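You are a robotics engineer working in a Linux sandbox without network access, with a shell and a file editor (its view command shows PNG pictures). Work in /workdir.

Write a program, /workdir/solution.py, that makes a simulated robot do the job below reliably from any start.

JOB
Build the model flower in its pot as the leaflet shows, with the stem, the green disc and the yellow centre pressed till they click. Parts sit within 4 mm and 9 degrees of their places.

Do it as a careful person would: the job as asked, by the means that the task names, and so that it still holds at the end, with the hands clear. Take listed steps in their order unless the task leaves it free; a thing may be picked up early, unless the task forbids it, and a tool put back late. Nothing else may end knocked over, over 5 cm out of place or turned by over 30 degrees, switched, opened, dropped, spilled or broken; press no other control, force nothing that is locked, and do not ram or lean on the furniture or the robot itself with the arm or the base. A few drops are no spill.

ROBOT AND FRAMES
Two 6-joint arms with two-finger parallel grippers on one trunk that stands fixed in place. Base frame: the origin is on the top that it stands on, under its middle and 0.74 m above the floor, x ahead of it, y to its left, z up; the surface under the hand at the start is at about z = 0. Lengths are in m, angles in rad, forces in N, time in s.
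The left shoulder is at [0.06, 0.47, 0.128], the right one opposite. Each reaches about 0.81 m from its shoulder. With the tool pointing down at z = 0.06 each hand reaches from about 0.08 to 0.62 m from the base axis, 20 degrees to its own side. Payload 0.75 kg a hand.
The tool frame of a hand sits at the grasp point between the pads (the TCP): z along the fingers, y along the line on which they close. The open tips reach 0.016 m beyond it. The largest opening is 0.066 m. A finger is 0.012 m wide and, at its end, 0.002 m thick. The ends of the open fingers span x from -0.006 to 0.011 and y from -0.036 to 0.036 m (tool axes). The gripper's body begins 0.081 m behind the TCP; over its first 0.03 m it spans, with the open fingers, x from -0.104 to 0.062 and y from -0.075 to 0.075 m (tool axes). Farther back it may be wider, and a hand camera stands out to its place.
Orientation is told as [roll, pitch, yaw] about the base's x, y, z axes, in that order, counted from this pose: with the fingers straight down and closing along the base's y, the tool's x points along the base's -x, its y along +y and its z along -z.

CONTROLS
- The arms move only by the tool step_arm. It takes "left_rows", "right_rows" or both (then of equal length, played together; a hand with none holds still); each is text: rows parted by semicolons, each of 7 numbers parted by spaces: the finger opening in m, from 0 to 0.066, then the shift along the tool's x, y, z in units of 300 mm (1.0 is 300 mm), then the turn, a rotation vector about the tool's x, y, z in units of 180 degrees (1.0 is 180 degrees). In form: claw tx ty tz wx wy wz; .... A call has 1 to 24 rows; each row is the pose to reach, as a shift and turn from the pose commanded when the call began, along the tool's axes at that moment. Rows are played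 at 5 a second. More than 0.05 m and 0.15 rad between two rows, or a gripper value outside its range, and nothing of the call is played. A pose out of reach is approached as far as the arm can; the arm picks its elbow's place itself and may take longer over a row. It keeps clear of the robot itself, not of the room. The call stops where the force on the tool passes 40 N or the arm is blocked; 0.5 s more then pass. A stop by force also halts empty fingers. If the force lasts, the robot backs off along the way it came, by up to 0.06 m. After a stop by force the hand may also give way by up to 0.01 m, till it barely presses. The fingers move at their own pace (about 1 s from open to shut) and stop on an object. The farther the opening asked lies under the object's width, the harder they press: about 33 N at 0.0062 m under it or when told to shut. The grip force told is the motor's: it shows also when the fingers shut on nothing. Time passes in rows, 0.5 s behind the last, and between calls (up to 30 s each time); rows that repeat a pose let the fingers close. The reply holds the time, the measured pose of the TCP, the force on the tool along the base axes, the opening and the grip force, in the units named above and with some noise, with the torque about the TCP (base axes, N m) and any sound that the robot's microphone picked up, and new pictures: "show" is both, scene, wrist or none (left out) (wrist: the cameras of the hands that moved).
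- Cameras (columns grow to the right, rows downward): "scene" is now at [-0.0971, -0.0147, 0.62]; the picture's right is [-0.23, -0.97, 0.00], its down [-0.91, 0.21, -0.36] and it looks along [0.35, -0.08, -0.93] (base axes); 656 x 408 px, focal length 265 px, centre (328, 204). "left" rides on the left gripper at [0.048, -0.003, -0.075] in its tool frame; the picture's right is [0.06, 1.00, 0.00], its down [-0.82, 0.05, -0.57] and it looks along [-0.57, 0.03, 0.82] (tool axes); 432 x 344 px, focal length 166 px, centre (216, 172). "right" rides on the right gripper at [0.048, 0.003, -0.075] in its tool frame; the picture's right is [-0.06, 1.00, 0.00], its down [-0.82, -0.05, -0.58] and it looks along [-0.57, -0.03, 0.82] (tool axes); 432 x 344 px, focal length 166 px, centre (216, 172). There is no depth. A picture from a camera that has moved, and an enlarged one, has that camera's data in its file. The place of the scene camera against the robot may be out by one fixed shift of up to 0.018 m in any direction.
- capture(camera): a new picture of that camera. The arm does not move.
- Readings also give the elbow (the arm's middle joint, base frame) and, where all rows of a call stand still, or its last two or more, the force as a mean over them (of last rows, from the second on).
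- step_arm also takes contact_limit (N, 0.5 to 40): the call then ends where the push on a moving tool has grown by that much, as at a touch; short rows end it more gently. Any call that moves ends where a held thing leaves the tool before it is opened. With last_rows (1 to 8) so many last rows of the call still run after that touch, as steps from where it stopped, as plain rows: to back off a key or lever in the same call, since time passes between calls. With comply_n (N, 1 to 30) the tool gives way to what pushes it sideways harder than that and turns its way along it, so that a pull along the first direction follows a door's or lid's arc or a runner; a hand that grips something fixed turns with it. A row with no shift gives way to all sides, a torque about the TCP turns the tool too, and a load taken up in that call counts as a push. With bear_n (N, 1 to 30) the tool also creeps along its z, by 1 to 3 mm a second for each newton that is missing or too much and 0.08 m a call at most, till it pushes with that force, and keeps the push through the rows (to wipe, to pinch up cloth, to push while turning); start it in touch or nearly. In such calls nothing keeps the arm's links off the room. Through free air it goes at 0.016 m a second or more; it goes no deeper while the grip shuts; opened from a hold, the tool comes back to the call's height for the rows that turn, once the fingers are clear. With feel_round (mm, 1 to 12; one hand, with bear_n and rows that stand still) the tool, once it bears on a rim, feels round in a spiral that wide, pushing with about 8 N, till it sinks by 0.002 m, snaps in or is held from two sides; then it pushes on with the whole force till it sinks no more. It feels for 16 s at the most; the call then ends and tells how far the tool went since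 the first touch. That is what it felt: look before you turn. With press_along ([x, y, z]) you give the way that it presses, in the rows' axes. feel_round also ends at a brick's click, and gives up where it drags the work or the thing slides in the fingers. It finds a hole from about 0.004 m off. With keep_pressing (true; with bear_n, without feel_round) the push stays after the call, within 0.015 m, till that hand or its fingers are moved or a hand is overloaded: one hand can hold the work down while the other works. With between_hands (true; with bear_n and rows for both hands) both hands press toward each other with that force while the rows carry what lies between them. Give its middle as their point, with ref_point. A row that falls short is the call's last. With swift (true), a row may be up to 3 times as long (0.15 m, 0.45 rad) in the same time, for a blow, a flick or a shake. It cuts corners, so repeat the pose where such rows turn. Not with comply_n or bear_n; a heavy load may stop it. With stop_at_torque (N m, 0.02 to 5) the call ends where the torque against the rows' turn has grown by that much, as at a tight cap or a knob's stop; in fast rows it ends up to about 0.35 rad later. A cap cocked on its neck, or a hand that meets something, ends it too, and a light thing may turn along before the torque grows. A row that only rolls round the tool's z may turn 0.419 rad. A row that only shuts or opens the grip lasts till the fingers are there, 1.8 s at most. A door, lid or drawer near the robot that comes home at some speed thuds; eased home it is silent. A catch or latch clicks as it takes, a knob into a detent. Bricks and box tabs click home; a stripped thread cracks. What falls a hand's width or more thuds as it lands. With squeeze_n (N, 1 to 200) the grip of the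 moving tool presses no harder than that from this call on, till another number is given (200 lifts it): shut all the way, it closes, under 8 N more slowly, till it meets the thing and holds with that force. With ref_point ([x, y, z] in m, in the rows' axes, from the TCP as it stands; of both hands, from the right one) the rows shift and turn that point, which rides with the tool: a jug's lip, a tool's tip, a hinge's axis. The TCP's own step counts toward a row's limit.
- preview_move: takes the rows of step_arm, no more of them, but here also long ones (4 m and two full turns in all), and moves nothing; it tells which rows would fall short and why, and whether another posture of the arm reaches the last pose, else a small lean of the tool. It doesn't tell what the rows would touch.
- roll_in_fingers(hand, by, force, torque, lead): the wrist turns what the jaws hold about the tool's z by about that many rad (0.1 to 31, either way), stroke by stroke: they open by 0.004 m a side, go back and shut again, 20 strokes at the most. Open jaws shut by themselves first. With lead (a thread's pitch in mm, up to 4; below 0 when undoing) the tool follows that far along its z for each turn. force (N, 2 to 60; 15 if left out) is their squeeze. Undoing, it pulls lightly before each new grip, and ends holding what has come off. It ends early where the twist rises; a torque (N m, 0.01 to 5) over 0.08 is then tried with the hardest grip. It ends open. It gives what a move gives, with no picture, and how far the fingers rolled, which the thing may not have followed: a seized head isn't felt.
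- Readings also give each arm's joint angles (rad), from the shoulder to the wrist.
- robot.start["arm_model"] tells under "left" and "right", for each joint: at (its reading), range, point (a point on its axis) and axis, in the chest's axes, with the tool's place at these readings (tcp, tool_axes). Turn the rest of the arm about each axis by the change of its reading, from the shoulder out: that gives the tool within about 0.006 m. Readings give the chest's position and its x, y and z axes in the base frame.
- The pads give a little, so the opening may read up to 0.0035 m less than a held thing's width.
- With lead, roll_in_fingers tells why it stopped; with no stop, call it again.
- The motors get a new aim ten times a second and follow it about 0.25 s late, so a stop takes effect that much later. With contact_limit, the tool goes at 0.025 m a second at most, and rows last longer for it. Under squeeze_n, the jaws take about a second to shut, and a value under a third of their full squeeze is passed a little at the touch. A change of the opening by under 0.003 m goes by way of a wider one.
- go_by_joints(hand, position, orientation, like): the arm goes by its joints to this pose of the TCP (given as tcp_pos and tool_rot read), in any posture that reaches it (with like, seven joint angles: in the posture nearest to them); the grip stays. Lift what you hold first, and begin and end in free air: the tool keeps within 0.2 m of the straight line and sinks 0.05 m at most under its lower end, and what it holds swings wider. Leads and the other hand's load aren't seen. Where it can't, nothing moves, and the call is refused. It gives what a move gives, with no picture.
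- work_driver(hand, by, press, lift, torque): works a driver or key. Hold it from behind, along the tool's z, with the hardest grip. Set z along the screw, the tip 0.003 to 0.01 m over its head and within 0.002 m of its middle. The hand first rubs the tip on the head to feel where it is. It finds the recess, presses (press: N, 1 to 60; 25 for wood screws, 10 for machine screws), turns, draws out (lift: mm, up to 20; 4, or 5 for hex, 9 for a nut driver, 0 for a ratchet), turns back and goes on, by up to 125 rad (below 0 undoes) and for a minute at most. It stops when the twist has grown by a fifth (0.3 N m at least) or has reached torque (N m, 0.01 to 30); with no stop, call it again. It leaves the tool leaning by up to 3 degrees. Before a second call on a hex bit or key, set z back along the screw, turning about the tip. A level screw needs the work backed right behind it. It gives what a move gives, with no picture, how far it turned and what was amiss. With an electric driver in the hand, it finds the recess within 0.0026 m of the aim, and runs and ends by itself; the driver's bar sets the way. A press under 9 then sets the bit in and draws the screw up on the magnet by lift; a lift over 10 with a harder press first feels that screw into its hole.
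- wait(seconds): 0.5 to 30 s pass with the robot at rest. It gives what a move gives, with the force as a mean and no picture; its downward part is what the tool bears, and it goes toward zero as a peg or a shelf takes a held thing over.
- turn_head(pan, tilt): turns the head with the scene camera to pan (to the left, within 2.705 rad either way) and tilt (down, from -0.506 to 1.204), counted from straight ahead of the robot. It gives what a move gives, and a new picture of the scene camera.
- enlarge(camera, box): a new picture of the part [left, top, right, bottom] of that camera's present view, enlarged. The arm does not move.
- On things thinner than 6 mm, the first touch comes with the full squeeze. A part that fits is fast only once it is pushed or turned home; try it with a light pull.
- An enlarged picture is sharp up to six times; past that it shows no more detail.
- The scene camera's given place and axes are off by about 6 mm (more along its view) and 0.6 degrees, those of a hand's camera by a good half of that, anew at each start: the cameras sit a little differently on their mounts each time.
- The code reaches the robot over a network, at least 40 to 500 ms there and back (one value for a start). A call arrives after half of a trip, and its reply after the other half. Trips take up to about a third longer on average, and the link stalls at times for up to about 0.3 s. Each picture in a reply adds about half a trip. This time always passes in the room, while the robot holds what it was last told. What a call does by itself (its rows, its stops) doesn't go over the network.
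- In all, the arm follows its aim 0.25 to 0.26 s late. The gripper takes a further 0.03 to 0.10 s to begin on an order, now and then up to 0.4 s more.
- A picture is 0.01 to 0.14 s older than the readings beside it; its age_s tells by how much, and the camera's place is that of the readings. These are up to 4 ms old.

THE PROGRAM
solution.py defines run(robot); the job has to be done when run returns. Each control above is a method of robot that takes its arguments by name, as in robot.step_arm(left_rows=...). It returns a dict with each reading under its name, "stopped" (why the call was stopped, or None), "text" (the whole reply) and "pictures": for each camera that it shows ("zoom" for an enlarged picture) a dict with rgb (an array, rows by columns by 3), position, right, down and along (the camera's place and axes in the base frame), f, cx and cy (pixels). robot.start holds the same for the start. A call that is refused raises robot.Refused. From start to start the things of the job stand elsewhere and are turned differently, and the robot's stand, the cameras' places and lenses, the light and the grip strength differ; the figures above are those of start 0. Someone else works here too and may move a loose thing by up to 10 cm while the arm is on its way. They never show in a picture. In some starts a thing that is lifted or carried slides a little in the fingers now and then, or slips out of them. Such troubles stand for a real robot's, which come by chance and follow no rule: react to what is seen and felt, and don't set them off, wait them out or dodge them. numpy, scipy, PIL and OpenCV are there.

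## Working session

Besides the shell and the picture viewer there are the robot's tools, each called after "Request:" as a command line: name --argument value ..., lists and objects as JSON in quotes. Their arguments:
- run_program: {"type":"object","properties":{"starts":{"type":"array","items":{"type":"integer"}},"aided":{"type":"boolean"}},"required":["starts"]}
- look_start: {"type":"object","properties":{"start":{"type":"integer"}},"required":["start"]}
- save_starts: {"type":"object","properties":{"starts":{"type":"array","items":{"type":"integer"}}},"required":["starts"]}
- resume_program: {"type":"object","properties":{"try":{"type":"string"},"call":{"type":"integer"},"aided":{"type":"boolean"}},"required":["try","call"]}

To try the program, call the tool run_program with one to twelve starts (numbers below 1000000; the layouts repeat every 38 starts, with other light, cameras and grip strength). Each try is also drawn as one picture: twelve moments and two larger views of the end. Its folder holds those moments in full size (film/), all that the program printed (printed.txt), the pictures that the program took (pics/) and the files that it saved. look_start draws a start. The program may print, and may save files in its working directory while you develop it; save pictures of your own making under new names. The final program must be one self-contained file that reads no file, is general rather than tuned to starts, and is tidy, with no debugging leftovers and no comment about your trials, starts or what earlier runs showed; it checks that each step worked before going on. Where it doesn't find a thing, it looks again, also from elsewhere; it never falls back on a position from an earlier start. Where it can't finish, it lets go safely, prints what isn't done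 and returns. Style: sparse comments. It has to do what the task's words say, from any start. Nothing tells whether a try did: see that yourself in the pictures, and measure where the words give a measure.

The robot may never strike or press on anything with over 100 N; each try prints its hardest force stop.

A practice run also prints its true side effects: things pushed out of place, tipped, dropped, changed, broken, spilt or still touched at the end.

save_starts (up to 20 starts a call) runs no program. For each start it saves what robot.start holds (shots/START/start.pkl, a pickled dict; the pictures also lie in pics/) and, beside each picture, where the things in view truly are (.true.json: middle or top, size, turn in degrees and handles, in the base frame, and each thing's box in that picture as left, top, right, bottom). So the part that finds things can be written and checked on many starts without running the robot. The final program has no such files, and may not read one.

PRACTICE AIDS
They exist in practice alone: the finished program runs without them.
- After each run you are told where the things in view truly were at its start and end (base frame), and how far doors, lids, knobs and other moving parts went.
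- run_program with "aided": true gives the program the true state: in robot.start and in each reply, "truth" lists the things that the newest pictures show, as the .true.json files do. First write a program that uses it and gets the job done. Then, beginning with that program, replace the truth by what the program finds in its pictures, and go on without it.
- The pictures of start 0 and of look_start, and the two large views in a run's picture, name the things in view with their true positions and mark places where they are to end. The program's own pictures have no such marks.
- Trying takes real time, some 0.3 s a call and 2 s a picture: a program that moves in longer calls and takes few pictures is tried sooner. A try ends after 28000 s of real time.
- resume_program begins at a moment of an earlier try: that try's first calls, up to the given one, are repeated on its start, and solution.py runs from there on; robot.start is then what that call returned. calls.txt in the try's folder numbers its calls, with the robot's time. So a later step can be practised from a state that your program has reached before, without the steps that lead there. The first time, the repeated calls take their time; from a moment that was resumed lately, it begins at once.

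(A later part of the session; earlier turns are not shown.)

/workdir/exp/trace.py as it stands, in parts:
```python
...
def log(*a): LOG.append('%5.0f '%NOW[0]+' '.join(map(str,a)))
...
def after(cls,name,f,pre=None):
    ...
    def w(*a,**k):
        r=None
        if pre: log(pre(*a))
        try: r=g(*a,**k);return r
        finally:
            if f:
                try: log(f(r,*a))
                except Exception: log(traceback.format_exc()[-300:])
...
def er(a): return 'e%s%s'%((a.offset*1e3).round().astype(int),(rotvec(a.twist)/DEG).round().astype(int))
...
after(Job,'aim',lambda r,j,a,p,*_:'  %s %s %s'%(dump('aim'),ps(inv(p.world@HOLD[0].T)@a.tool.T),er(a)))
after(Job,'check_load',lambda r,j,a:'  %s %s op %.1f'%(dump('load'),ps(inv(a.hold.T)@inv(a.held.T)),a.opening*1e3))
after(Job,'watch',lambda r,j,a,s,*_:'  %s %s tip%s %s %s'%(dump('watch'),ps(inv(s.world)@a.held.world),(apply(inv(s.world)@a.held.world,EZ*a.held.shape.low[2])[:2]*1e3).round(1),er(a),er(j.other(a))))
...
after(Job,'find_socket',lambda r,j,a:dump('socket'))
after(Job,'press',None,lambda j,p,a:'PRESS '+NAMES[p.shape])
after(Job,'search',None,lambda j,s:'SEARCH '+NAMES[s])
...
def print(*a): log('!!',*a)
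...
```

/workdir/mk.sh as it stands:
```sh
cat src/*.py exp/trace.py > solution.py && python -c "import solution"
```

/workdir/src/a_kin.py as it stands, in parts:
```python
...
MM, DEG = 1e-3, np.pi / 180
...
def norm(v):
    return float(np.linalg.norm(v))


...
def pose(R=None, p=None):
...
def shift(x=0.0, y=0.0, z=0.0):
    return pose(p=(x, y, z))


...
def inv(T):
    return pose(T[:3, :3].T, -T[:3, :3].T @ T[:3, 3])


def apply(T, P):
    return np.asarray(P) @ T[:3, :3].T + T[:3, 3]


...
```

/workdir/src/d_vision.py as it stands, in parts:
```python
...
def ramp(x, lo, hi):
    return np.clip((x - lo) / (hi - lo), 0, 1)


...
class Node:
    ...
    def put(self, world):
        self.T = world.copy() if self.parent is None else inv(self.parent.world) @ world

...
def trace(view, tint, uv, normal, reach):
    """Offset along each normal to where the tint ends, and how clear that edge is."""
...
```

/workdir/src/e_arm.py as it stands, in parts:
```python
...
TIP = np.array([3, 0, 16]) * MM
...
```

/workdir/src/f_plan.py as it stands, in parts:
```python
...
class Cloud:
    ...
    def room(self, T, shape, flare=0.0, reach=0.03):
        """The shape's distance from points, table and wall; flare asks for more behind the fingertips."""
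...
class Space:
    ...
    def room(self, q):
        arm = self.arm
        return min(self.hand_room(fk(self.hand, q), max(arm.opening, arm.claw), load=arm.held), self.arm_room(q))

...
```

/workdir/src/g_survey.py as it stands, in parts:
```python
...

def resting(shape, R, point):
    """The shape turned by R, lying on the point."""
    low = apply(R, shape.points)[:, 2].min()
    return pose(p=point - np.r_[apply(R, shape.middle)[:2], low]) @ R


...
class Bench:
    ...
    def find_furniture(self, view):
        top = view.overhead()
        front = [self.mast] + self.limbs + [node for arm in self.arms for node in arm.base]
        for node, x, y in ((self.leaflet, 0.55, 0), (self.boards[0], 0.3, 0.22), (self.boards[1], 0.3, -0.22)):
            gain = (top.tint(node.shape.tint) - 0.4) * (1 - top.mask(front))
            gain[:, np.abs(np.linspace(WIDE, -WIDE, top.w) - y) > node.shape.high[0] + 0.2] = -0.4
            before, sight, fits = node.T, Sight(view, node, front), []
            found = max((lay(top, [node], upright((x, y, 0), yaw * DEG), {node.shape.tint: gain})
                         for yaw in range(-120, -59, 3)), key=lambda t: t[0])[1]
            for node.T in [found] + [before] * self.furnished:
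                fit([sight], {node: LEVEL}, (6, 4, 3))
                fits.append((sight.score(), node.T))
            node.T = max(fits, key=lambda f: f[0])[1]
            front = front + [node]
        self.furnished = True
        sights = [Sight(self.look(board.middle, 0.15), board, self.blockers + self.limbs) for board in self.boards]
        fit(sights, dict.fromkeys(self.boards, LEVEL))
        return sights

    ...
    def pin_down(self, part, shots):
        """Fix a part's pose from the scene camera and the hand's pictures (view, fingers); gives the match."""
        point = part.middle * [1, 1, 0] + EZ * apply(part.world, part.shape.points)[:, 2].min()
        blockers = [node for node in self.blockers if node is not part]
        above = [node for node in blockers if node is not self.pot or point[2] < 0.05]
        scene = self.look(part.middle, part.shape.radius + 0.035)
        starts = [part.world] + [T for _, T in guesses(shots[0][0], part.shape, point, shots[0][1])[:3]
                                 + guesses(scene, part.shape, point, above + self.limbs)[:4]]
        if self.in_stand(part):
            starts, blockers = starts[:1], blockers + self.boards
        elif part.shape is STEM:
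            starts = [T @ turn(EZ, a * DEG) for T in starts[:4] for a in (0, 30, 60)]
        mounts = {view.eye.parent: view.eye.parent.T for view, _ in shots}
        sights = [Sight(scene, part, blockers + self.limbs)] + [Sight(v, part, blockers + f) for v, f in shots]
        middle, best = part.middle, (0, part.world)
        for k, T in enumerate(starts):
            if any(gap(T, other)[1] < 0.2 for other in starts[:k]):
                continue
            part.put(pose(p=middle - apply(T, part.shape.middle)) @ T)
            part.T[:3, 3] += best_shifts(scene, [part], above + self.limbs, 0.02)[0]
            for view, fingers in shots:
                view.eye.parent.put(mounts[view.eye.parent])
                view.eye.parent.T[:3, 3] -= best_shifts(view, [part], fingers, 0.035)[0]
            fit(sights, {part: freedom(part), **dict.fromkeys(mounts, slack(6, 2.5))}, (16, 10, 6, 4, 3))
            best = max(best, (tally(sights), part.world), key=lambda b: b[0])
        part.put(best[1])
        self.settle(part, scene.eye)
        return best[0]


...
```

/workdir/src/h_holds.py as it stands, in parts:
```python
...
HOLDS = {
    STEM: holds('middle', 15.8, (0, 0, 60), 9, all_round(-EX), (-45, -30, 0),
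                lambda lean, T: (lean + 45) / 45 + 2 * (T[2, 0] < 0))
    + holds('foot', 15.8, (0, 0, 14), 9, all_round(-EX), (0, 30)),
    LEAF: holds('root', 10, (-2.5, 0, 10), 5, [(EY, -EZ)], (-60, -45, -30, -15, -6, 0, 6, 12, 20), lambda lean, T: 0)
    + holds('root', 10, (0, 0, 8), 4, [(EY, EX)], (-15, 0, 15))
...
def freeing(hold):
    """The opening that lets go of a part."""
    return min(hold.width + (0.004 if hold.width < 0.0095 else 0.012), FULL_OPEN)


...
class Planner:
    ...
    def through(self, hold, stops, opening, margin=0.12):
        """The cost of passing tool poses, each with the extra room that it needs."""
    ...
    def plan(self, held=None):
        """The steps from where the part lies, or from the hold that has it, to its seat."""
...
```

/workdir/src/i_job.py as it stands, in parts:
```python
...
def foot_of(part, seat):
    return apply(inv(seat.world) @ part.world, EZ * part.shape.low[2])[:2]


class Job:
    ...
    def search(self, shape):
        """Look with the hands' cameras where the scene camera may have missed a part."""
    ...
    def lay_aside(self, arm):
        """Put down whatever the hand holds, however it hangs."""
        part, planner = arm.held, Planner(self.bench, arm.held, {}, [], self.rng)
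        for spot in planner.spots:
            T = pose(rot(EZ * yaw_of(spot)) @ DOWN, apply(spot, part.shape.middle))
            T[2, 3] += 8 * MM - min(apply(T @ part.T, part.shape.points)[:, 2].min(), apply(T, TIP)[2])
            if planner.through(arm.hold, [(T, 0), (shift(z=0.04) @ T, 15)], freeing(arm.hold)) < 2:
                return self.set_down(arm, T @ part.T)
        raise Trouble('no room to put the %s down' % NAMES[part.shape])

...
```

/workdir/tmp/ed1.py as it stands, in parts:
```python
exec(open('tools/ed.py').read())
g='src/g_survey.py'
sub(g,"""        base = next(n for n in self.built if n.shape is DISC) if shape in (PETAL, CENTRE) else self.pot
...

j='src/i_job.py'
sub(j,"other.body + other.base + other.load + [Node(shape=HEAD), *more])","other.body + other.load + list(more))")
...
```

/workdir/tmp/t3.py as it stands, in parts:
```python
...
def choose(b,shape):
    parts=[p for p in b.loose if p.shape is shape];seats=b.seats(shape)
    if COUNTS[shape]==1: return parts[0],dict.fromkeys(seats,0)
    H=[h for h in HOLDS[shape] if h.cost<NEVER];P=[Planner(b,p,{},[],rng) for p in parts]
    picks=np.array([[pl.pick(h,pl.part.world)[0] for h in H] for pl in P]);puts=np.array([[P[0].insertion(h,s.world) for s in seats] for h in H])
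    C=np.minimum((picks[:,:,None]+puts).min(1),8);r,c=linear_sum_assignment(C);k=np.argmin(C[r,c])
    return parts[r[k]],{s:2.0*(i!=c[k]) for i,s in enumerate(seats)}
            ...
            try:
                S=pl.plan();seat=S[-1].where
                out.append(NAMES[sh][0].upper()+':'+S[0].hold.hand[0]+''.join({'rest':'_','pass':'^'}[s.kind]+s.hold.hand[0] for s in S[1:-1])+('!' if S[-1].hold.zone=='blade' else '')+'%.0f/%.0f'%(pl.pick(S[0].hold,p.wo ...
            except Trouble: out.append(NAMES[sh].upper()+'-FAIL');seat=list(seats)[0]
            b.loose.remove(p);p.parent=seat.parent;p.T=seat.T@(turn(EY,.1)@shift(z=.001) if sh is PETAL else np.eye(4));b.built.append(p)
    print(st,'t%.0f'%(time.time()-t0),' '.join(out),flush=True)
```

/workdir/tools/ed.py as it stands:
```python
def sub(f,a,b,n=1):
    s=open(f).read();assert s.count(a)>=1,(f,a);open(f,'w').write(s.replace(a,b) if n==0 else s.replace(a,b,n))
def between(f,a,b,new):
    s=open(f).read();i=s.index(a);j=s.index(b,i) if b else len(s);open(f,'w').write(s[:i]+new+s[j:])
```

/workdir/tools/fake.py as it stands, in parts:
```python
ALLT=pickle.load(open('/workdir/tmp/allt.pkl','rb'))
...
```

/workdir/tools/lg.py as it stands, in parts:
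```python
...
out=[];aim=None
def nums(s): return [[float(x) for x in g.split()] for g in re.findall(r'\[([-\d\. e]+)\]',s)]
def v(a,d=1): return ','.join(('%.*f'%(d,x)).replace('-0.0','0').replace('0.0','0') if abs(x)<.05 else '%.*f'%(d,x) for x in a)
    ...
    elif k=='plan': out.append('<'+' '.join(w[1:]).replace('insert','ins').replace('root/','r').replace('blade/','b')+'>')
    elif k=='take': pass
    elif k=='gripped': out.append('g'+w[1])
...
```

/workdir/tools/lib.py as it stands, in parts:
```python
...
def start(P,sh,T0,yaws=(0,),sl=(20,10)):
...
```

```bash
cd /workdir; cat > tmp/ed2.py <<'E'
exec(open('tools/ed.py').read())
g='src/g_survey.py';j='src/i_job.py';t='exp/trace.py'
sub(g,"""            for node.T in [found] + [before] * self.furnished:
""","""            for T in (found, before) if self.furnished else (found,):
                node.put(T)
""")
sub(j,"""            T[2, 3] += 8 * MM - min(apply(T @ part.T, part.shape.points)[:, 2].min(), apply(T, TIP)[2])
            if planner.through(arm.hold, [(T, 0), (shift(z=0.04) @ T, 15)], freeing(arm.hold)) < 2:
""","""            T[2, 3] += lowest(spot, part.shape) + 2 * MM - min(lowest(T @ part.T, part.shape), apply(T, TIP)[2])
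            if (planner.through(arm.hold, [(T, 0), (shift(z=0.04) @ T, 15)], freeing(arm.hold)) < 2.5
                    and planner.spaces[arm.hand].with_base.room(T @ part.T, part.shape) > 0):
""")
sub(g,"""def resting(shape, R, point):
    \"\"\"The shape turned by R, lying on the point.\"\"\"
    low = apply(R, shape.points)[:, 2].min()
    return pose(p=point - np.r_[apply(R, shape.middle)[:2], low]) @ R
""","""def lowest(T, shape):
    return apply(T, shape.points)[:, 2].min()


def resting(shape, R, point):
    \"\"\"The shape turned by R, lying on the point.\"\"\"
    return pose(p=point - np.r_[apply(R, shape.middle)[:2], lowest(R, shape)]) @ R
""")
sub(g,"EZ * apply(part.world, part.shape.points)[:, 2].min()","EZ * lowest(part.world, part.shape)")
sub(t,"after(Job,'check_load'","after(Job,'find_load'")
sub(t,"after(Job,'press',","""J=[None];SEAT=[None]
def _pe(j,a,s): J[0]=j;SEAT[0]=s;return 'enter'
after(Job,'enter',None,_pe)
def _pk(r,a,T,f):
    if not a.held: return 'push %s %s'%(f,((a.tool.T-T)[:3,3]*1e3).round(1))
    return 'peck %s %s'%(f,(np.r_[foot_of(a.held,SEAT[0]),(inv(SEAT[0].world)@a.held.world)[2,3]]*1e3).round(1))
after(Arm,'push',_pk)
after(Arm,'learn',lambda r,a:'learn %s %s %s bias %s'%(a.hand[0],(a.zero/DEG).round(1),er(a),(a.bias*1e3).round().astype(int).ravel()))
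after(Job,'press',""")
sub('tools/lg.py',"    elif k=='take': pass","    elif k in('take','learn','enter'): pass\n    elif k in('peck','push'): out.append('%s%s(%s)'%(k[:2],w[1],v(nums(s)[0])))")
t3='tmp/t3.py'
sub(t3,"""                S=pl.plan();seat=S[-1].where
""","""                S=pl.plan();seat=S[-1].where
                if S[-1].kind=='aside': out.append('ASIDE');raise Trouble
                if S[0].hold not in HOLDS[sh]: out.append('askew')
""")
sub(t3,"r,c=linear_sum_assignment(C)","C+=[[6*ramp(norm((p.middle-b.pot.middle)[:2]),.1,.16)] for p in parts];r,c=linear_sum_assignment(C)")
E
python3 tmp/ed2.py; sh mk.sh; export OMP_NUM_THREADS=1 OPENBLAS_NUM_THREADS=1; (python3 tmp/t3.py $(seq 0 2 37) > tmp/t3a.txt 2>&1 &) ; (python3 tmp/t3.py $(seq 1 2 37) > tmp/t3b.txt 2>&1 &) ; sleep 120; cat tmp/t3a.txt tmp/t3b.txt
```

```text
0 t16 S:l0/1 L:l!0/4 L:r_l!0/4 D:r1/1 P:l1/1 P:l0/0 P:l0/1 P:l0/1 P:l0/1 P:l1/1 P:r1/1 P:r5/1 C:l0/1
2 t14 S:r0/0 L:l!0/5 L:r!1/5 D:r0/1 P:l0/1 P:r0/0 P:r0/1 P:r0/1 P:r0/0 P:l0/1 P:r1/1 P:l1/1 CENTRE-FAIL
4 t10 S:l0/0 L:l!0/5 L:r_l!0/4 D:r0/1 P:l0/0 P:r0/0 P:l1/1 P:r0/0 P:l0/0 P:l0/0 P:r0/1 P:l1/0 C:l3/0
6 t13 S:l0/0 L:l!1/5 L:r!0/5 D:r0/1 P:r0/0 P:l0/0 P:r0/0 P:l0/0 P:l0/1 P:r0/1 P:r^l2/1 P:r_r0/1 C:l0/0
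8 t12 S:l0/0 L:l!1/4 L:r_l!0/4 D:l0/1 P:l0/1 P:r0/1 P:l0/0 P:l0/1 P:l1/1 P:l^r0/1 P:r_l0/1 askew P:r1/4 C:l0/1
10 t13 S:l0/0 L:l!0/5 L:r_r!0/5 D:r0/1 P:r1/1 P:r1/1 P:l0/1 P:l1/0 P:r1/1 askew P:l1/1 P:r4/1 P:r^l_l1/1 C:l0/1
12 t15 S:l0/0 L:r!0/4 L:l_r!0/4 D:r0/0 P:r0/0 P:r2/1 P:r0/0 P:r0/0 P:r0/1 P:l0/1 P:l0/1 P:r3/1 C:l0/1
14 t11 S:l0/0 L:l!0/5 L:r!0/5 D:r0/1 P:r0/0 P:r0/0 P:r0/1 P:l0/1 P:l0/1 P:r0/0 P:l0/1 askew P:r_r0/1 C:l0/1
16 t14 S:l0/0 L:r1/3 L:l_r!0/4 D:r1/0 P:r0/0 P:r0/0 P:r0/0 P:l1/1 P:l0/2 P:r1/1 P:l3/1 askew P:r3/1 C:l0/1
1 t16 S:l0/0 L:r!0/4 L:l_r!0/4 D:r0/0 P:l2/1 P:r0/0 P:r0/1 P:r0/1 P:r0/0 P:l1/1 P:l1/1 askew P:r_r0/1 C:l0/1
3 t10 S:r0/0 L:r!0/4 L:l!0/5 D:r0/1 P:l1/0 P:r1/1 P:r0/0 P:r0/1 P:r0/0 P:l0/1 askew P:l1/4 P:l_r1/0 C:l0/1
5 t13 S:l0/0 L:l!0/4 L:l^r!2/5 D:r0/1 P:l0/0 P:l0/1 P:l0/0 P:l0/0 P:r0/1 P:r0/1 P:r1/1 P:l_l5/1 C:l0/0
7 t14 S:l0/0 L:r!0/4 L:l!1/5 D:r0/0 P:r0/1 P:r2/0 P:l0/0 P:r0/0 P:l0/1 P:r0/1 P:l2/1 P:r_r0/1 C:l0/1
9 t12 S:l0/0 L:r!0/5 L:l^r_l!2/5 D:r0/1 P:r0/0 P:l0/1 P:l0/0 P:l0/1 P:r0/1 P:r1/1 P:r0/2 askew P:l_l3/1 C:l0/1
11 t13 S:l0/0 L:r!0/4 L:l_r!0/4 D:r0/1 P:r0/1 P:r0/0 P:r0/1 P:r0/0 P:l0/1 P:l0/1 askew P:l^r_r1/1 P:l4/1 C:r0/1
13 t17 S:l0/0 L:l!1/4 L:r_l!0/4 D:r1/1 P:r0/1 P:l0/0 P:l0/0 P:r0/1 P:r1/1 P:r0/2 askew P:r1/2 askew P:l_l0/0 C:l0/0
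15 t12 S:l0/0 L:l!0/5 L:r!0/4 D:r0/0 P:r0/0 P:r0/0 P:r0/0 P:l0/1 P:r1/0 P:l^r2/1 P:l_r0/0 P:r_r0/0 C:r1/1
```

```bash
cd /workdir; sleep 130; cat tmp/t3a.txt tmp/t3b.txt | awk '$1>16' | sed 's/P:[lr][0-2]\/[0-2] //g'; python3 - <<'E'
exec(open('tools/lib.py').read());exec(open('tools/fake.py').read())
for o in ALLT[2]:
    if 'yaw' in o and ('centre' in o['name'] or 'pot' in o['name'] or 'board' in o['name'] or 'leaflet' in o['name']): print(o['name'],o['centre'],o['yaw'],o['tilt'])
E
```

```text
18 t13 S:l0/0 L:r!1/4 L:l_r!0/4 D:r0/1 askew P:l_r1/1 C:r0/1
20 t12 S:l0/0 L:l!0/5 L:r!1/4 D:r0/1 P:r_r0/1 C:l1/1
22 t12 S:l0/0 L:l!0/5 L:r^l!0/5 D:r0/0 C:l0/1
24 t17 S:l0/1 L:l!1/4 L:l_l!1/4 D:l0/1 P:l_l1/1 C:l0/0
26 t17 S:l0/0 L:l!0/4 L:r_l!0/4 D:r0/1 askew P:l_l2/1 C:l0/0
28 t14 S:l0/0 L:r!1/4 L:r!0/5 D:r0/1 C:l0/1
30 t11 S:l0/0 L:l!0/4 L:r_l!0/4 D:r0/1 askew P:r^l0/1 C:l0/0
32 t18 S:r0/0 L:r!0/4 L:l_r!0/4 D:r0/0 P:l_r0/0 C:l0/1
34 t16 S:l0/0 L:r!0/5 L:l_r!0/4 D:r0/0 P:l3/1 C:l1/1
17 t18 S:r0/0 L:r!0/5 L:l_r!0/4 D:r0/1 P:r3/0 C:l1/1
19 t14 S:l0/0 L:l!0/5 L:r_r!0/4 D:r0/0 P:l4/1 P:r_r1/1 C:l0/1
21 t19 S:r0/0 L:r!0/5 L:l^r_r!0/4 D:r0/0 askew C:l0/1
23 t13 S:l0/0 L:r!0/5 L:l!0/5 D:r0/1 C:l0/1
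25 t13 S:l0/0 L:r!0/5 L:r!0/4 D:l0/1 P:r_r0/1 P:l^r2/1 C:l0/1
27 t12 S:l0/0 L:r!1/4 L:l_r!0/4 D:r0/0 C:l0/1
29 t16 S:r0/0 L:r!1/4 L:l_r!0/4 D:r0/0 P:l_r0/0 C:l1/1
31 t15 S:r0/0 L:r!0/4 L:l_r!0/4 D:r0/0 C:r0/1
33 t11 S:l0/0 L:r!0/4 L:l_r!0/4 D:r0/0 C:l0/1
35 t14 S:l0/0 L:r!0/4 L:l!1/4 D:r0/0 P:l^r2/1 C:r0/1
weighted flower pot [0.342, -0.04, 0.033] 8.0 0
yellow flower centre [0.528, 0.2, 0.011] 51.0 0
stem parts board [0.33, 0.175, 0.012] -90.0 0
blossom parts board [0.33, -0.295, 0.012] -90.0 0
```

Request:
run_program --starts '[0,1,2,4,5,6,8,9,10,11]' --aided true

```text
start 0: the program ran to its end; ended at 1693 s after 936 calls; force stops 0; side effects: none; picture: runs/025_start0/film.png
truly, at the start (base frame, m): weighted flower pot middle [0.384, 0.051, 0.033], turned 91.0 degrees; model petal middle [0.114, 0.305, 0.003], turned 97.0 degrees; model petal middle [0.292, 0.205, 0.009], turned 88.0 degrees; model petal middle [0.402, 0.281, 0.009], turned 5.0 degrees; model petal middle [0.226, 0.09, 0.003], turned 177.0 degrees; model petal middle [0.292, -0.217, 0.009], turned -20.0 degrees; model petal middle [0.103, -0.164, 0.003], turned -94.0 degrees; model petal middle [0.428, -0.328, 0.006], turned -93.0 degrees; model petal middle [0.292, -0.056, 0.003], turned 160.0 degrees; model leaf middle [0.113, 0.081, 0.005], turned -37.0 degrees; model leaf middle [0.402, -0.414, 0.005], turned -8.0 degrees; model stem middle [0.39, 0.215, 0.075], turned -90.0 degrees; slotted blossom disc middle [0.444, -0.14, 0.025], turned -56.0 degrees; yellow flower centre middle [0.187, 0.281, 0.013], turned 93.0 degrees; stem parts board middle [0.33, 0.275, 0.012], turned -90.0 degrees; blossom parts board middle [0.33, -0.195, 0.012], turned -90.0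 degrees
truly, at the end (base frame, m): weighted flower pot middle [0.385, 0.052, 0.033], turned 90.0 degrees; model petal middle [0.436, 0.052, 0.2], turned 0.0 degrees; model petal middle [0.348, 0.088, 0.2], turned 135.0 degrees; model petal middle [0.385, 0.0, 0.2], turned -90.0 degrees; model petal middle [0.333, 0.052, 0.2], turned -180.0 degrees; model petal middle [0.348, 0.016, 0.2], turned -135.0 degrees; model petal middle [0.421, 0.016, 0.2], turned -45.0 degrees; model petal middle [0.421, 0.088, 0.2], turned 45.0 degrees; model petal middle [0.384, 0.104, 0.2], turned 90.0 degrees; model leaf middle [0.384, -0.011, 0.091], turned -90.0 degrees; model leaf middle [0.385, 0.115, 0.091], turned 90.0 degrees; model stem middle [0.385, 0.052, 0.117], turned 90.0 degrees; slotted blossom disc middle [0.385, 0.052, 0.19], turned -90.0 degrees; yellow flower centre middle [0.385, 0.052, 0.211], turned -148.0 degrees; stem parts board middle [0.33, 0.275, 0.012], turned -90.0 degrees; blossom parts board middle [0.33, -0.195, 0.012], turned -90.0 degrees
 1689 !! The flower is built.

start 1: the program ran to its end; ended at 1955 s after 1141 calls; force stops 0; side effects: none; picture: runs/025_start1/film.png
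truly, at the start (base frame, m): weighted flower pot middle [0.318, -0.042, 0.033], turned -85.0 degrees; model petal middle [0.309, 0.17, 0.009], turned 99.0 degrees; model petal middle [0.284, 0.069, 0.007], turned 60.0 degrees; model petal middle [0.304, 0.339, 0.003], turned -171.0 degrees; model petal middle [0.406, -0.085, 0.003], turned 82.0 degrees; model petal middle [0.333, -0.355, 0.021], turned 13.0 degrees; model petal middle [0.211, -0.422, 0.006], turned -118.0 degrees; model petal middle [0.216, -0.307, 0.016], turned -17.0 degrees; model petal middle [0.283, -0.459, 0.003], turned -83.0 degrees; model leaf middle [0.242, 0.184, 0.011], turned -55.0 degrees; model leaf middle [0.481, -0.367, 0.008], turned -28.0 degrees; model stem middle [0.391, 0.099, 0.075], turned -93.0 degrees; slotted blossom disc middle [0.416, -0.252, 0.025], turned 178.0 degrees; yellow flower centre middle [0.172, 0.335, 0.011], turned 46.0 degrees; stem parts board middle [0.334, 0.162, 0.012], turned -93.0 degrees; blossom parts board middle [0.318, -0.287, 0.012], turned -87.0 degrees
truly, at the end (base frame, m): weighted flower pot middle [0.318, -0.042, 0.033], turned -85.0 degrees; model petal middle [0.279, -0.008, 0.2], turned 139.0 degrees; model petal middle [0.314, 0.009, 0.2], turned 94.0 degrees; model petal middle [0.357, -0.076, 0.2], turned -41.0 degrees; model petal middle [0.266, -0.047, 0.2], turned -176.0 degrees; model petal middle [0.321, -0.094, 0.2], turned -86.0 degrees; model petal middle [0.369, -0.038, 0.2], turned 4.0 degrees; model petal middle [0.284, -0.082, 0.2], turned -131.0 degrees; model petal middle [0.351, -0.003, 0.2], turned 49.0 degrees; model leaf middle [0.323, -0.105, 0.091], turned -85.0 degrees; model leaf middle [0.312, 0.02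, 0.091], turned 95.0 degrees; model stem middle [0.318, -0.042, 0.117], turned -85.0 degrees; slotted blossom disc middle [0.318, -0.042, 0.19], turned -176.0 degrees; yellow flower centre middle [0.318, -0.042, 0.211], turned -161.0 degrees; blossom parts board middle [0.318, -0.287, 0.012], turned -87.0 degrees
 1952 !! The flower is built.

start 2: the program ran to its end; ended at 393 s after 288 calls; force stops 0; side effects: none; picture: runs/025_start2/film.png
truly, at the start (base frame, m): weighted flower pot middle [0.342, -0.04, 0.033], turned 8.0 degrees; model petal middle [0.335, 0.132, 0.009], turned 97.0 degrees; model petal middle [0.294, 0.357, 0.003], turned 41.0 degrees; model petal middle [0.102, 0.19, 0.003], turned -56.0 degrees; model petal middle [0.114, 0.034, 0.003], turned -14.0 degrees; model petal middle [0.29, -0.325, 0.009], turned 96.0 degrees; model petal middle [0.461, -0.446, 0.003], turned -39.0 degrees; model petal middle [0.434, -0.228, 0.009], turned 81.0 degrees; model petal middle [0.233, -0.064, 0.003], turned 5.0 degrees; model leaf middle [0.348, 0.286, 0.009], turned 5.0 degrees; model leaf middle [0.392, -0.312, 0.011], turned -166.0 degrees; model stem middle [0.39, 0.115, 0.075], turned -90.0 degrees; slotted blossom disc middle [0.093, -0.154, 0.019], turned -134.0 degrees; yellow flower centre middle [0.528, 0.2, 0.011], turned 51.0 degrees; stem parts board middle [0.33, 0.175, 0.012], turned -90.0 degrees; blossom parts board middle [0.33, -0.295, 0.012], turned -90.0 degrees
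truly, at the end (base frame, m): weighted flower pot middle [0.342, -0.04, 0.033], turned 8.0 degrees; model petal middle [0.335, 0.132, 0.009], turned 97.0 degrees; model petal middle [0.294, 0.357, 0.003], turned 41.0 degrees; model petal middle [0.102, 0.19, 0.003], turned -56.0 degrees; model petal middle [0.114, 0.034, 0.003], turned -14.0 degrees; model petal middle [0.29, -0.325, 0.009], turned 96.0 degrees; model petal middle [0.461, -0.446, 0.003], turned -39.0 degrees; model petal middle [0.434, -0.228, 0.009], turned 81.0 degrees; model petal middle [0.233, -0.064, 0.003], turned 5.0 degrees; model leaf middle [0.28, -0.049, 0.091], turned -172.0 degrees; model leaf middle [0.404, -0.031, 0.091], turned 8.0 degrees; model stem middle [0.342, -0.04, 0.117], turned -82.0 degrees; slotted blossom disc middle [0.093, -0.154, 0.019], turned -134.0 degrees; yellow flower centre middle [0.528, 0.2, 0.011], turned 51.0 degrees; blossom parts board middle [0.33, -0.295, 0.012], turned -90.0 degrees; stem parts board middle [0.33, 0.175, 0.012], turned -90.0 degrees
  368 !! Not done: disc, petal, petal, petal, petal, petal, petal, petal, petal, centre.

start 4: the program ran to its end; ended at 1195 s after 899 calls; force stops 16, the hardest at 102 N; side effects: none; picture: runs/025_start4/film.png
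truly, at the start (base frame, m): weighted flower pot middle [0.208, 0.019, 0.033], turned -91.0 degrees; model petal middle [-0.055, 0.197, 0.003], turned 38.0 degrees; model petal middle [0.207, 0.366, 0.003], turned -148.0 degrees; model petal middle [0.118, 0.212, 0.019], turned -68.0 degrees; model petal middle [0.299, 0.128, 0.008], turned 67.0 degrees; model petal middle [0.149, -0.085, 0.003], turned -12.0 degrees; model petal middle [0.087, -0.046, 0.003], turned 93.0 degrees; model petal middle [0.013, -0.33, 0.003], turned -82.0 degrees; model petal middle [0.14, -0.228, 0.009], turned 77.0 degrees; model leaf middle [0.324, 0.25, 0.008], turned -14.0 degrees; model leaf middle [0.299, -0.111, 0.005], turned 1.0 degrees; model stem middle [0.24, 0.165, 0.075], turned -90.0 degrees; slotted blossom disc middle [0.217, -0.223, 0.025], turned -164.0 degrees; yellow flower centre middle [0.094, 0.063, 0.011], turned -83.0 degrees; model flower leaflet middle [0.449, -0.031, 0.133], turned -87.0 degrees; stem parts board middle [0.18, 0.225, 0.012], turned -90.0 degrees
truly, at the end (base frame, m): weighted flower pot middle [0.208, 0.019, 0.033], turned -91.0 degrees; model petal middle [0.26, 0.019, 0.2], turned -1.0 degrees; model petal middle [0.207, -0.032, 0.2], turned -91.0 degrees; model petal middle [0.244, -0.018, 0.2], turned -46.0 degrees; model petal middle [0.172, 0.056, 0.2], turned 134.0 degrees; model petal middle [0.497, 0.372, 0.003], turned 39.0 degrees; model petal middle [0.171, -0.016, 0.2], turned -136.0 degrees; model petal middle [0.245, 0.055, 0.2], turned 44.0 degrees; model petal middle [0.209, 0.071, 0.2], turned 89.0 degrees; model leaf middle [0.207, -0.044, 0.091], turned -91.0 degrees; model leaf middle [0.209, 0.082, 0.091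], turned 89.0 degrees; model stem middle [0.208, 0.019, 0.117], turned 90.0 degrees; slotted blossom disc middle [0.208, 0.019, 0.19], turned 179.0 degrees; yellow flower centre middle [0.094, 0.063, 0.011], turned -83.0 degrees; light switch rocker middle [0.585, 0.35, 0.403], turned to 7.0 degrees (shut -7.0, open 7.0); blossom parts board middle [0.18, -0.245, 0.012], turned -90.0 degrees
truly, parts that move: light switch rocker turns from -7 (shut) to 7 (open) degrees: 7 at the start, 7 to 7 on the way, 7 at the end; door lever turns from 0 (shut) to 40 (open) degrees: -0 at the start, -0 to -0 on the way, -0 at the end
 1195 !! Not done: petal, centre.

start 5: the program ran to its end; ended at 1552 s after 882 calls; force stops 0; side effects: none; picture: runs/025_start5/film.png
truly, at the start (base frame, m): weighted flower pot middle [0.31, 0.04, 0.033], turned -93.0 degrees; model petal middle [0.226, 0.34, 0.014], turned 156.0 degrees; model petal middle [0.157, 0.19, 0.003], turned -28.0 degrees; model petal middle [0.334, 0.244, 0.009], turned -79.0 degrees; model petal middle [0.358, 0.143, 0.006], turned -78.0 degrees; model petal middle [0.317, -0.331, 0.003], turned -31.0 degrees; model petal middle [0.54, -0.307, 0.003], turned 101.0 degrees; model petal middle [0.213, -0.125, 0.013], turned -163.0 degrees; model petal middle [0.241, -0.047, 0.003], turned -170.0 degrees; model leaf middle [0.507, 0.23, 0.014], turned 58.0 degrees; model leaf middle [0.447, -0.009, 0.005], turned 91.0 degrees; model stem middle [0.385, 0.209, 0.075], turned -85.0 degrees; slotted blossom disc middle [0.427, -0.129, 0.025], turned 38.0 degrees; yellow flower centre middle [0.249, 0.458, 0.011], turned 142.0 degrees; blossom parts board middle [0.33, -0.195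, 0.012], turned -90.0 degrees; stem parts board middle [0.32, 0.264, 0.012], turned -85.0 degrees
truly, at the end (base frame, m): weighted flower pot middle [0.311, 0.04, 0.033], turned -94.0 degrees; model petal middle [0.259, 0.044, 0.2], turned 175.0 degrees; model petal middle [0.344, 0.001, 0.2], turned -50.0 degrees; model petal middle [0.306, -0.012, 0.2], turned -95.0 degrees; model petal middle [0.362, 0.035, 0.2], turned -5.0 degrees; model petal middle [0.272, 0.006, 0.2], turned -140.0 degrees; model petal middle [0.35, 0.073, 0.2], turned 40.0 degrees; model petal middle [0.315, 0.091, 0.2], turned 85.0 degrees; model petal middle [0.278, 0.079, 0.2], turned 130.0 degrees; model leaf middle [0.306, -0.023, 0.091], turned -94.0 degrees; model leaf middle [0.315, 0.102, 0.091], turned 86.0 degrees; model stem middle [0.311, 0.04, 0.117], turned 86.0 degrees; slotted blossom disc middle [0.311, 0.04, 0.19], turned 85.0 degrees; yellow flower centre middle [0.311, 0.04, 0.211], turned 107.0 degrees; stem parts board middle [0.32, 0.264, 0.012], turned -85.0 degrees; blossom parts board middle [0.329, -0.198, 0.012], turned -90.0 degrees
 1548 !! The flower is built.

start 6: the program ran to its end; ended at 1078 s after 898 calls; force stops 0; side effects: none; picture: runs/025_start6/film.png
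truly, at the start (base frame, m): weighted flower pot middle [0.252, 0.006, 0.033], turned -94.0 degrees; model petal middle [0.146, 0.143, 0.006], turned -124.0 degrees; model petal middle [0.101, 0.253, 0.011], turned 22.0 degrees; model petal middle [0.198, 0.231, 0.009], turned -63.0 degrees; model petal middle [0.263, 0.436, 0.003], turned -33.0 degrees; model petal middle [0.359, -0.232, 0.007], turned -81.0 degrees; model petal middle [0.313, -0.368, 0.003], turned -75.0 degrees; model petal middle [0.139, 0.003, 0.003], turned -34.0 degrees; model petal middle [0.089, -0.347, 0.003], turned 103.0 degrees; model leaf middle [0.315, 0.096, 0.005], turned -147.0 degrees; model leaf middle [0.058, -0.157, 0.008], turned 29.0 degrees; model stem middle [0.29, 0.215, 0.075], turned -90.0 degrees; slotted blossom disc middle [0.321, -0.115, 0.025], turned 105.0 degrees; yellow flower centre middle [0.3, 0.3, 0.017], turned -54.0 degrees; model flower leaflet middle [0.501, 0.067, 0.133], turned -90.0 degrees; blossom parts board middle [0.204, -0.19, 0.012], turned -92.0 degrees
truly, at the end (base frame, m): weighted flower pot middle [0.252, 0.006, 0.033], turned -93.0 degrees; model petal middle [0.135, 0.151, 0.006], turned -144.0 degrees; model petal middle [0.212, -0.027, 0.2], turned -140.0 degrees; model petal middle [0.248, -0.046, 0.2], turned -95.0 degrees; model petal middle [0.286, -0.033, 0.2], turned -50.0 degrees; model petal middle [0.359, -0.232, 0.007], turned -81.0 degrees; model petal middle [0.257, 0.057, 0.2], turned 85.0 degrees; model petal middle [0.291, 0.039, 0.2], turned 40.0 degrees; model petal middle [0.18, 0.172, 0.02], turned -101.0 degrees; model leaf middle [0.248, -0.057, 0.091], turned -93.0 degrees; model leaf middle [0.256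, 0.068, 0.091], turned 87.0 degrees; model stem middle [0.252, 0.006, 0.117], turned 86.0 degrees; slotted blossom disc middle [0.252, 0.006, 0.19], turned 85.0 degrees; yellow flower centre middle [0.3, 0.3, 0.017], turned -54.0 degrees; stem parts board middle [0.23, 0.275, 0.012], turned -90.0 degrees; blossom parts board middle [0.203, -0.19, 0.012], turned -92.0 degrees
 1078 !! Not done: petal, petal, petal, centre.

start 8: the program ran to its end; ended at 1616 s after 1054 calls; force stops 0; side effects: none; picture: runs/025_start8/film.png
truly, at the start (base frame, m): weighted flower pot middle [0.393, 0.054, 0.033], turned 165.0 degrees; model petal middle [0.296, 0.303, 0.016], turned -171.0 degrees; model petal middle [0.399, 0.292, 0.009], turned -88.0 degrees; model petal middle [0.324, 0.154, 0.007], turned -152.0 degrees; model petal middle [0.272, 0.042, 0.003], turned 90.0 degrees; model petal middle [0.083, -0.121, 0.003], turned -49.0 degrees; model petal middle [0.176, -0.344, 0.003], turned 54.0 degrees; model petal middle [0.312, -0.206, 0.016], turned 155.0 degrees; model petal middle [0.236, -0.041, 0.003], turned -58.0 degrees; model leaf middle [0.447, 0.391, 0.008], turned 20.0 degrees; model leaf middle [0.405, -0.338, 0.008], turned 42.0 degrees; model stem middle [0.39, 0.215, 0.075], turned -90.0 degrees; slotted blossom disc middle [0.402, -0.126, 0.025], turned 42.0 degrees; yellow flower centre middle [0.338, 0.463, 0.011], turned 152.0 degrees; blossom parts board middle [0.345, -0.22, 0.012], turned -88.0 degrees; stem parts board middle [0.33, 0.275, 0.012], turned -90.0 degrees
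truly, at the end (base frame, m): weighted flower pot middle [0.393, 0.054, 0.033], turned 165.0 degrees; model petal middle [0.351, 0.024, 0.2], turned -145.0 degrees; model petal middle [0.363, 0.096, 0.2], turned 125.0 degrees; model petal middle [0.422, 0.011, 0.2], turned -55.0 degrees; model petal middle [0.401, 0.105, 0.2], turned 80.0 degrees; model petal middle [0.384, 0.003, 0.2], turned -100.0 degrees; model petal middle [0.342, 0.062, 0.2], turned 170.0 degrees; model petal middle [0.434, 0.084, 0.2], turned 35.0 degrees; model petal middle [0.443, 0.045, 0.2], turned -10.0 degrees; model leaf middle [0.453, 0.038, 0.091], turned -15.0 degrees; model leaf middle [0.332, 0.069, 0.091], turned 165.0 degrees; model stem middle [0.393, 0.054, 0.117], turned 74.0 degrees; slotted blossom disc middle [0.393, 0.054, 0.19], turned 80.0 degrees; yellow flower centre middle [0.393, 0.054, 0.211], turned -39.0 degrees; stem parts board middle [0.33, 0.275, 0.012], turned -90.0 degrees; blossom parts board middle [0.345, -0.22, 0.012], turned -88.0 degrees
 1614 !! The flower is built.

start 9: the program ran to its end; ended at 1727 s after 929 calls; force stops 0; side effects: none; picture: runs/025_start9/film.png
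truly, at the start (base frame, m): weighted flower pot middle [0.347, 0.011, 0.033], turned 136.0 degrees; model petal middle [0.118, 0.051, 0.003], turned -49.0 degrees; model petal middle [0.189, 0.002, 0.003], turned -98.0 degrees; model petal middle [0.004, 0.165, 0.003], turned 18.0 degrees; model petal middle [0.222, 0.173, 0.016], turned 85.0 degrees; model petal middle [0.266, -0.244, 0.009], turned -140.0 degrees; model petal middle [0.301, -0.114, 0.006], turned 75.0 degrees; model petal middle [0.475, -0.376, 0.003], turned -123.0 degrees; model petal middle [0.134, -0.29, 0.003], turned -95.0 degrees; model leaf middle [0.189, 0.297, 0.022], turned 172.0 degrees; model leaf middle [0.294, -0.366, 0.008], turned -29.0 degrees; model stem middle [0.344, 0.16, 0.075], turned -89.0 degrees; slotted blossom disc middle [0.435, -0.274, 0.019], turned -167.0 degrees; yellow flower centre middle [0.333, 0.417, 0.011], turned 126.0 degrees; stem parts board middle [0.283, 0.219, 0.012], turned -89.0 degrees; model flower leaflet middle [0.542, 0.013, 0.133], turned -89.0 degrees
truly, at the end (base frame, m): weighted flower pot middle [0.347, 0.011, 0.033], turned 135.0 degrees; model petal middle [0.31, 0.048, 0.2], turned 135.0 degrees; model petal middle [0.383, -0.025, 0.2], turned -45.0 degrees; model petal middle [0.347, -0.04, 0.2], turned -90.0 degrees; model petal middle [0.295, 0.011, 0.2], turned 180.0 degrees; model petal middle [0.398, 0.011, 0.2], turned 0.0 degrees; model petal middle [0.383, 0.048, 0.2], turned 45.0 degrees; model petal middle [0.31, -0.025, 0.2], turned -135.0 degrees; model petal middle [0.346, 0.063, 0.2], turned 90.0 degrees; model leaf middle [0.302, 0.055, 0.091], turned 135.0 degrees; model leaf middle [0.391, -0.033, 0.091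], turned -45.0 degrees; model stem middle [0.347, 0.011, 0.117], turned -134.0 degrees; slotted blossom disc middle [0.347, 0.011, 0.19], turned -135.0 degrees; yellow flower centre middle [0.347, 0.011, 0.211], turned -37.0 degrees; blossom parts board middle [0.28, -0.245, 0.012], turned -90.0 degrees; stem parts board middle [0.271, 0.228, 0.012], turned -87.0 degrees
 1723 !! The flower is built.

start 10: the program ran to its end; ended at 2934 s after 1494 calls; force stops 0; side effects: none; picture: runs/025_start10/film.png
truly, at the start (base frame, m): weighted flower pot middle [0.405, 0.035, 0.033], turned -142.0 degrees; model petal middle [0.314, 0.193, 0.009], turned 163.0 degrees; model petal middle [0.21, 0.466, 0.003], turned 140.0 degrees; model petal middle [0.445, 0.15, 0.008], turned 38.0 degrees; model petal middle [0.285, 0.032, 0.003], turned 71.0 degrees; model petal middle [0.404, -0.073, 0.007], turned 151.0 degrees; model petal middle [0.245, -0.391, 0.003], turned -23.0 degrees; model petal middle [0.262, -0.199, 0.015], turned -64.0 degrees; model petal middle [0.387, -0.247, 0.009], turned -4.0 degrees; model leaf middle [0.369, 0.448, 0.005], turned -7.0 degrees; model leaf middle [0.166, -0.286, 0.005], turned 90.0 degrees; model stem middle [0.39, 0.215, 0.075], turned -90.0 degrees; slotted blossom disc middle [0.434, -0.173, 0.025], turned 70.0 degrees; yellow flower centre middle [0.105, 0.283, 0.011], turned 107.0 degrees; blossom parts board middle [0.33, -0.195, 0.012], turned -90.0 degrees; stem parts board middle [0.33, 0.275, 0.012], turned -90.0 degrees
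truly, at the end (base frame, m): weighted flower pot middle [0.404, 0.035, 0.033], turned -141.0 degrees; model petal middle [0.435, -0.007, 0.2], turned -55.0 degrees; model petal middle [0.455, 0.027, 0.2], turned -10.0 degrees; model petal middle [0.413, 0.086, 0.2], turned 81.0 degrees; model petal middle [0.447, 0.065, 0.2], turned 36.0 degrees; model petal middle [0.375, 0.077, 0.2], turned 126.0 degrees; model petal middle [0.396, -0.016, 0.2], turned -99.0 degrees; model petal middle [0.354, 0.044, 0.2], turned 171.0 degrees; model petal middle [0.362, 0.005, 0.2], turned -144.0 degrees; model leaf middle [0.356, -0.004, 0.091], turned -141.0 degrees; model leaf middle [0.453, 0.074, 0.091], turned 39.0 degrees; model stem middle [0.404, 0.035, 0.117], turned -143.0 degrees; slotted blossom disc middle [0.404, 0.035, 0.19], turned 126.0 degrees; yellow flower centre middle [0.404, 0.035, 0.211], turned 24.0 degrees; stem parts board middle [0.33, 0.275, 0.012], turned -90.0 degrees; blossom parts board middle [0.33, -0.195, 0.012], turned -90.0 degrees
 2934 !! Not done: leaf, disc, petal, petal, petal, petal, petal, petal, petal, petal, centre.

start 11: the program ran to its end; ended at 170 s after 179 calls; force stops 0; side effects: none; picture: runs/025_start11/film.png
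truly, at the start (base frame, m): weighted flower pot middle [0.342, -0.033, 0.033], turned -174.0 degrees; model petal middle [0.292, 0.221, 0.009], turned 134.0 degrees; model petal middle [0.312, 0.367, 0.003], turned 104.0 degrees; model petal middle [0.405, 0.031, 0.007], turned -160.0 degrees; model petal middle [0.084, 0.044, 0.003], turned 68.0 degrees; model petal middle [0.332, -0.174, 0.006], turned 67.0 degrees; model petal middle [0.402, -0.336, 0.017], turned -131.0 degrees; model petal middle [0.245, -0.285, 0.011], turned 14.0 degrees; model petal middle [0.222, -0.206, 0.012], turned 91.0 degrees; model leaf middle [0.199, 0.27, 0.008], turned -61.0 degrees; model leaf middle [0.376, -0.508, 0.005], turned -24.0 degrees; model stem middle [0.39, 0.115, 0.075], turned -90.0 degrees; slotted blossom disc middle [0.504, -0.346, 0.019], turned 52.0 degrees; yellow flower centre middle [0.22, 0.009, 0.011], turned -178.0 degrees; blossom parts board middle [0.352, -0.294, 0.012], turned -90.0 degrees; stem parts board middle [0.33, 0.175, 0.012], turned -90.0 degrees
truly, at the end (base frame, m): weighted flower pot middle [0.342, -0.033, 0.033], turned -174.0 degrees; model petal middle [0.292, 0.221, 0.009], turned 134.0 degrees; model petal middle [0.312, 0.367, 0.003], turned 104.0 degrees; model petal middle [0.405, 0.031, 0.007], turned -160.0 degrees; model petal middle [0.084, 0.044, 0.003], turned 68.0 degrees; model petal middle [0.332, -0.174, 0.006], turned 67.0 degrees; model petal middle [0.402, -0.336, 0.017], turned -131.0 degrees; model petal middle [0.245, -0.285, 0.011], turned 14.0 degrees; model petal middle [0.222, -0.206, 0.012], turned 91.0 degrees; model leaf middle [0.199, 0.27, 0.008], turned -61.0 degrees; model leaf middle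 [0.28, -0.04, 0.091], turned -174.0 degrees; model stem middle [0.342, -0.033, 0.117], turned -84.0 degrees; slotted blossom disc middle [0.504, -0.346, 0.019], turned 52.0 degrees; yellow flower centre middle [0.22, 0.009, 0.011], turned -178.0 degrees; blossom parts board middle [0.352, -0.294, 0.012], turned -90.0 degrees; stem parts board middle [0.33, 0.175, 0.012], turned -90.0 degrees
  158 !! Not done: leaf, disc, petal, petal, petal, petal, petal, petal, petal, petal, centre.
```

```bash
cd /workdir; cp -r src src_025; python3 tools/lg.py 025 11 | cut -c1-700 | head -12; echo; python3 tools/lg.py 025 2 | cut -c1-800 | head -12
```

```text
18 #1 b0 l13 pot(342,-34;6) pin#2 stem(388,114,26;0,0,-92).91 <pick l:middle/16:45- ins l:middle/16:45-> aim#6(-1.0,0,-0.2).89 g14.2 <ins l:middle/16:45-> w#9(-0.5,5.4,39.1) w#10(-0.5,0.5,16.9) pe5(-1.6,0.2,9.3) w#12(-0.5,-0.8,9.3) w#13(-0.5,-0.8,9.3) heard: snap pe9(0.1,-0.1,-0.8) sits#14(-0.1,0.1,-1.1;-0,0,-0)T 
93 #15 b1 l12 pot(341,-34;6) pin#16 leaf(338,-490,14;1,50,-23).84 <pick r:b34:-8+ ins r:b34:-8+> aim#19(-0.4,0.8,0).96 g33.2 <ins r:b34:-8+> w#22(-3.2,2.3,47.5) w#23(0.6,0.9,17.4) pe5(0.3,1.1,8.9) w#24(0.1,0.3,8.8) pe2(-1.2,-1.1,3.7) w#25(-0.3,-0.6,3.8) sits#26(-0.3,-0.7,1.0;-1,3,-2)T 
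158 #27 b2 l11 pot(341,-34;7) !! the pot is not in view. 
158 #28 b2 l11 pot(341,-34;7) !! the pot is not in view. 
158 #29 b2 l11 pot(341,-34;7) !! the pot is not in view. 
158 #30 b2 l11 pot(341,-34;7) !! the pot is not in view. 
158 #31 b2 l11 pot(341,-34;7) !! the pot is not in view. 
158 #32 b2 l11 pot(341,-34;7) !! the pot is not in view. 
158 #33 b2 l11 pot(341,-34;7) !! the pot is not in view. 
158 #34 b2 l11 pot(341,-34;7) !! the pot is not in view. 
158 #35 b2 l11 pot(341,-34;7) !! the pot is not in view. 


20 #1 b0 l13 pot(342,-40;8) pin#2 stem(390,115,23;0,0,-91).88 <pick l:middle/16:45- ins l:middle/16:45-> aim#7(0.1,0.5,1.0).92 g14.2 <ins l:middle/16:45-> w#10(-3.1,-2.4,36.1) w#11(-0.7,0.2,17.3) pe5(-1.1,0.2,6.4) w#13(-0.2,-0.3,5.7) w#14(-0.2,-0.3,5.7) heard: snap pe9(0.7,0,-1.8) sits#15(0.1,0.2,-2.3;-1,0,-1)T 
119 #16 b1 l12 pot(341,-40;8) pin#17 leaf(432,-301,19;-2,49,-168).86 <pick r:b34:-23- ins r:b34:-23-> aim#21(-1.2,1.4,-0.6).91 g32.3 <ins r:b34:-23-> w#24(4.2,-1.6,40.8) w#25(-1.9,-0.3,16.3) w#26(-0.3,0.4,17.7) pe5(-0.1,-0.7,7.8) w#27(0,-0.7,7.6) pe2(0.9,-0.6,2.0) w#28(0.7,-0.9,1.6) sits#29(0.4,-0.3,0.1;0,4,-0)T 
209 #30 b2 l11 pot(342,-40;9) pin#31 leaf(314,262,19;-46,44,7).92 <pick l:r10:-15+ rest r:b34:-8- ins r:b34:-8-> aim#35(0,0.1,0.6).88 g11.0 <rest r:b34:-8- ins r:b34:-8-> 
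272 #38 b2 l11 pot(342,-40;9) pin#39 leaf(338,50,16;1,51,-160).87 <pick r:b34:7- ins r:b34:7-> aim#42(0,0.2,0.9).87 g32.6 <ins r:b34:6-> w#45(-0.1,-1.3,40.0) w#46(-0.4,-0.9,17.8) pe5(4.6,-0.2,10.3) w#47(-0.9,0.4,14.2) pe5(0.8,0.9,6.3) w#48(0.2,0.6,6.8) pe2(-0.4,0.2,2.4) w#49(-0.3,-0.1,2.7) sits#50(0.2,0.1,0.9;-0,4,-0)T 
368 #51 b3 l10 pot(341,-40;8) !! the pot is not in view. 
368 #52 b3 l10 pot(341,-40;8) !! the pot is not in view. 
368 #53 b3 l10 pot(341,-40;8) !! the pot is not in view. 
368 #54 b3 l10 pot(341,-40;8) !! the pot is not in view. 
368 #55 b3 l10 pot(341,-40;8) !! the pot is not in view. 
368 #56 b3 l10 pot(341,-40;8) !! the pot is not in view. 
368 #57 b3 l10 pot(341,-40;8) !! the pot is not in view. 
```

```bash
cd /workdir; cat > tools/sb.py <<'E'
import sys,re,glob,itertools
for f in sorted(glob.glob('runs/%s_start*/log.txt'%sys.argv[1]),key=lambda f:int(re.search(r'start(\d+)',f)[1])):
    L=[(int(l.split()[0]),l.split('!!')[1].strip().replace('Setback: ','').replace('the ','')[:48]) for l in open(f) if '!!' in l]
    txt=open(f).read()
    print(re.search(r'start(\d+)',f)[1],re.search(r'real.*',txt)[0],'enter %d peck %d press %d'%(txt.count(' enter'),txt.count('peck 5'),txt.count('PRESS')),' | '.join('%d %s%s'%(g[0][0],k,' x%d'%len(g) if len(g)>1 else '') for k,g in ((k,list(g)) for k,g in itertools.groupby(L,key=lambda x:x[1]))))
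E
python3 tools/sb.py 025
```

```text
0 real 1480 cpu 137 enter 15 peck 21 press 1 306 leaf sat badly in fingers. | 930 petal sticks. x2 | 1689 The flower is built.
1 real 1663 cpu 156 enter 17 peck 30 press 1 284 leaf sat badly in fingers. | 336 right arm stopped in row 4 (right hand): held th | 430 cannot see leaf over its place. | 501 leaf sat badly in fingers. x2 | 1397 petal would not go in. | 1444 petal sticks. | 1528 left hand cannot get at petal. | 1952 The flower is built.
2 real 409 cpu 38 enter 3 peck 4 press 0 368 pot is not in view. x16 | 368 Not done: disc, petal, petal, petal, petal, peta
4 real 1199 cpu 141 enter 13 peck 15 press 0 70 left arm stopped in row 19 (left hand): force on | 450 petal sticks. x2 | 1024 petal is not where it was. x15 | 1195 Not done: petal, centre.
5 real 1355 cpu 147 enter 13 peck 17 press 1 1098 right hand cannot get at petal. x2 | 1275 left hand cannot get at petal. | 1337 petal is not where it was. | 1548 The flower is built.
6 real 1153 cpu 144 enter 10 peck 11 press 2 135 no free way for left arm. x2 | 792 left hand cannot get at petal. | 875 petal did not stay in. | 898 petal is not where it was. x14 | 1078 Not done: petal, petal, petal, centre.
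8 real 1482 cpu 148 enter 14 peck 13 press 0 202 leaf sat badly in fingers. | 236 no free way for left arm. | 1127 petal is not where it was. x2 | 1614 The flower is built.
9 real 1478 cpu 147 enter 13 peck 15 press 4 190 no free way for right arm. x2 | 1373 petal sat badly in fingers. | 1723 The flower is built.
10 real 2557 cpu 437 enter 15 peck 15 press 5 166 no free way for left arm. x4 | 446 no free way for right arm. x2 | 1478 petal sticks. x2 | 1610 cannot see petal over its place. | 2444 cannot find a centre. | 2535 cannot find a disc. | 2557 leaf is not where it was. x14 | 2934 Not done: leaf, disc, petal, petal, petal, petal
11 real 225 cpu 28 enter 2 peck 2 press 0 158 pot is not in view. x16 | 158 Not done: leaf, disc, petal, petal, petal, petal
```

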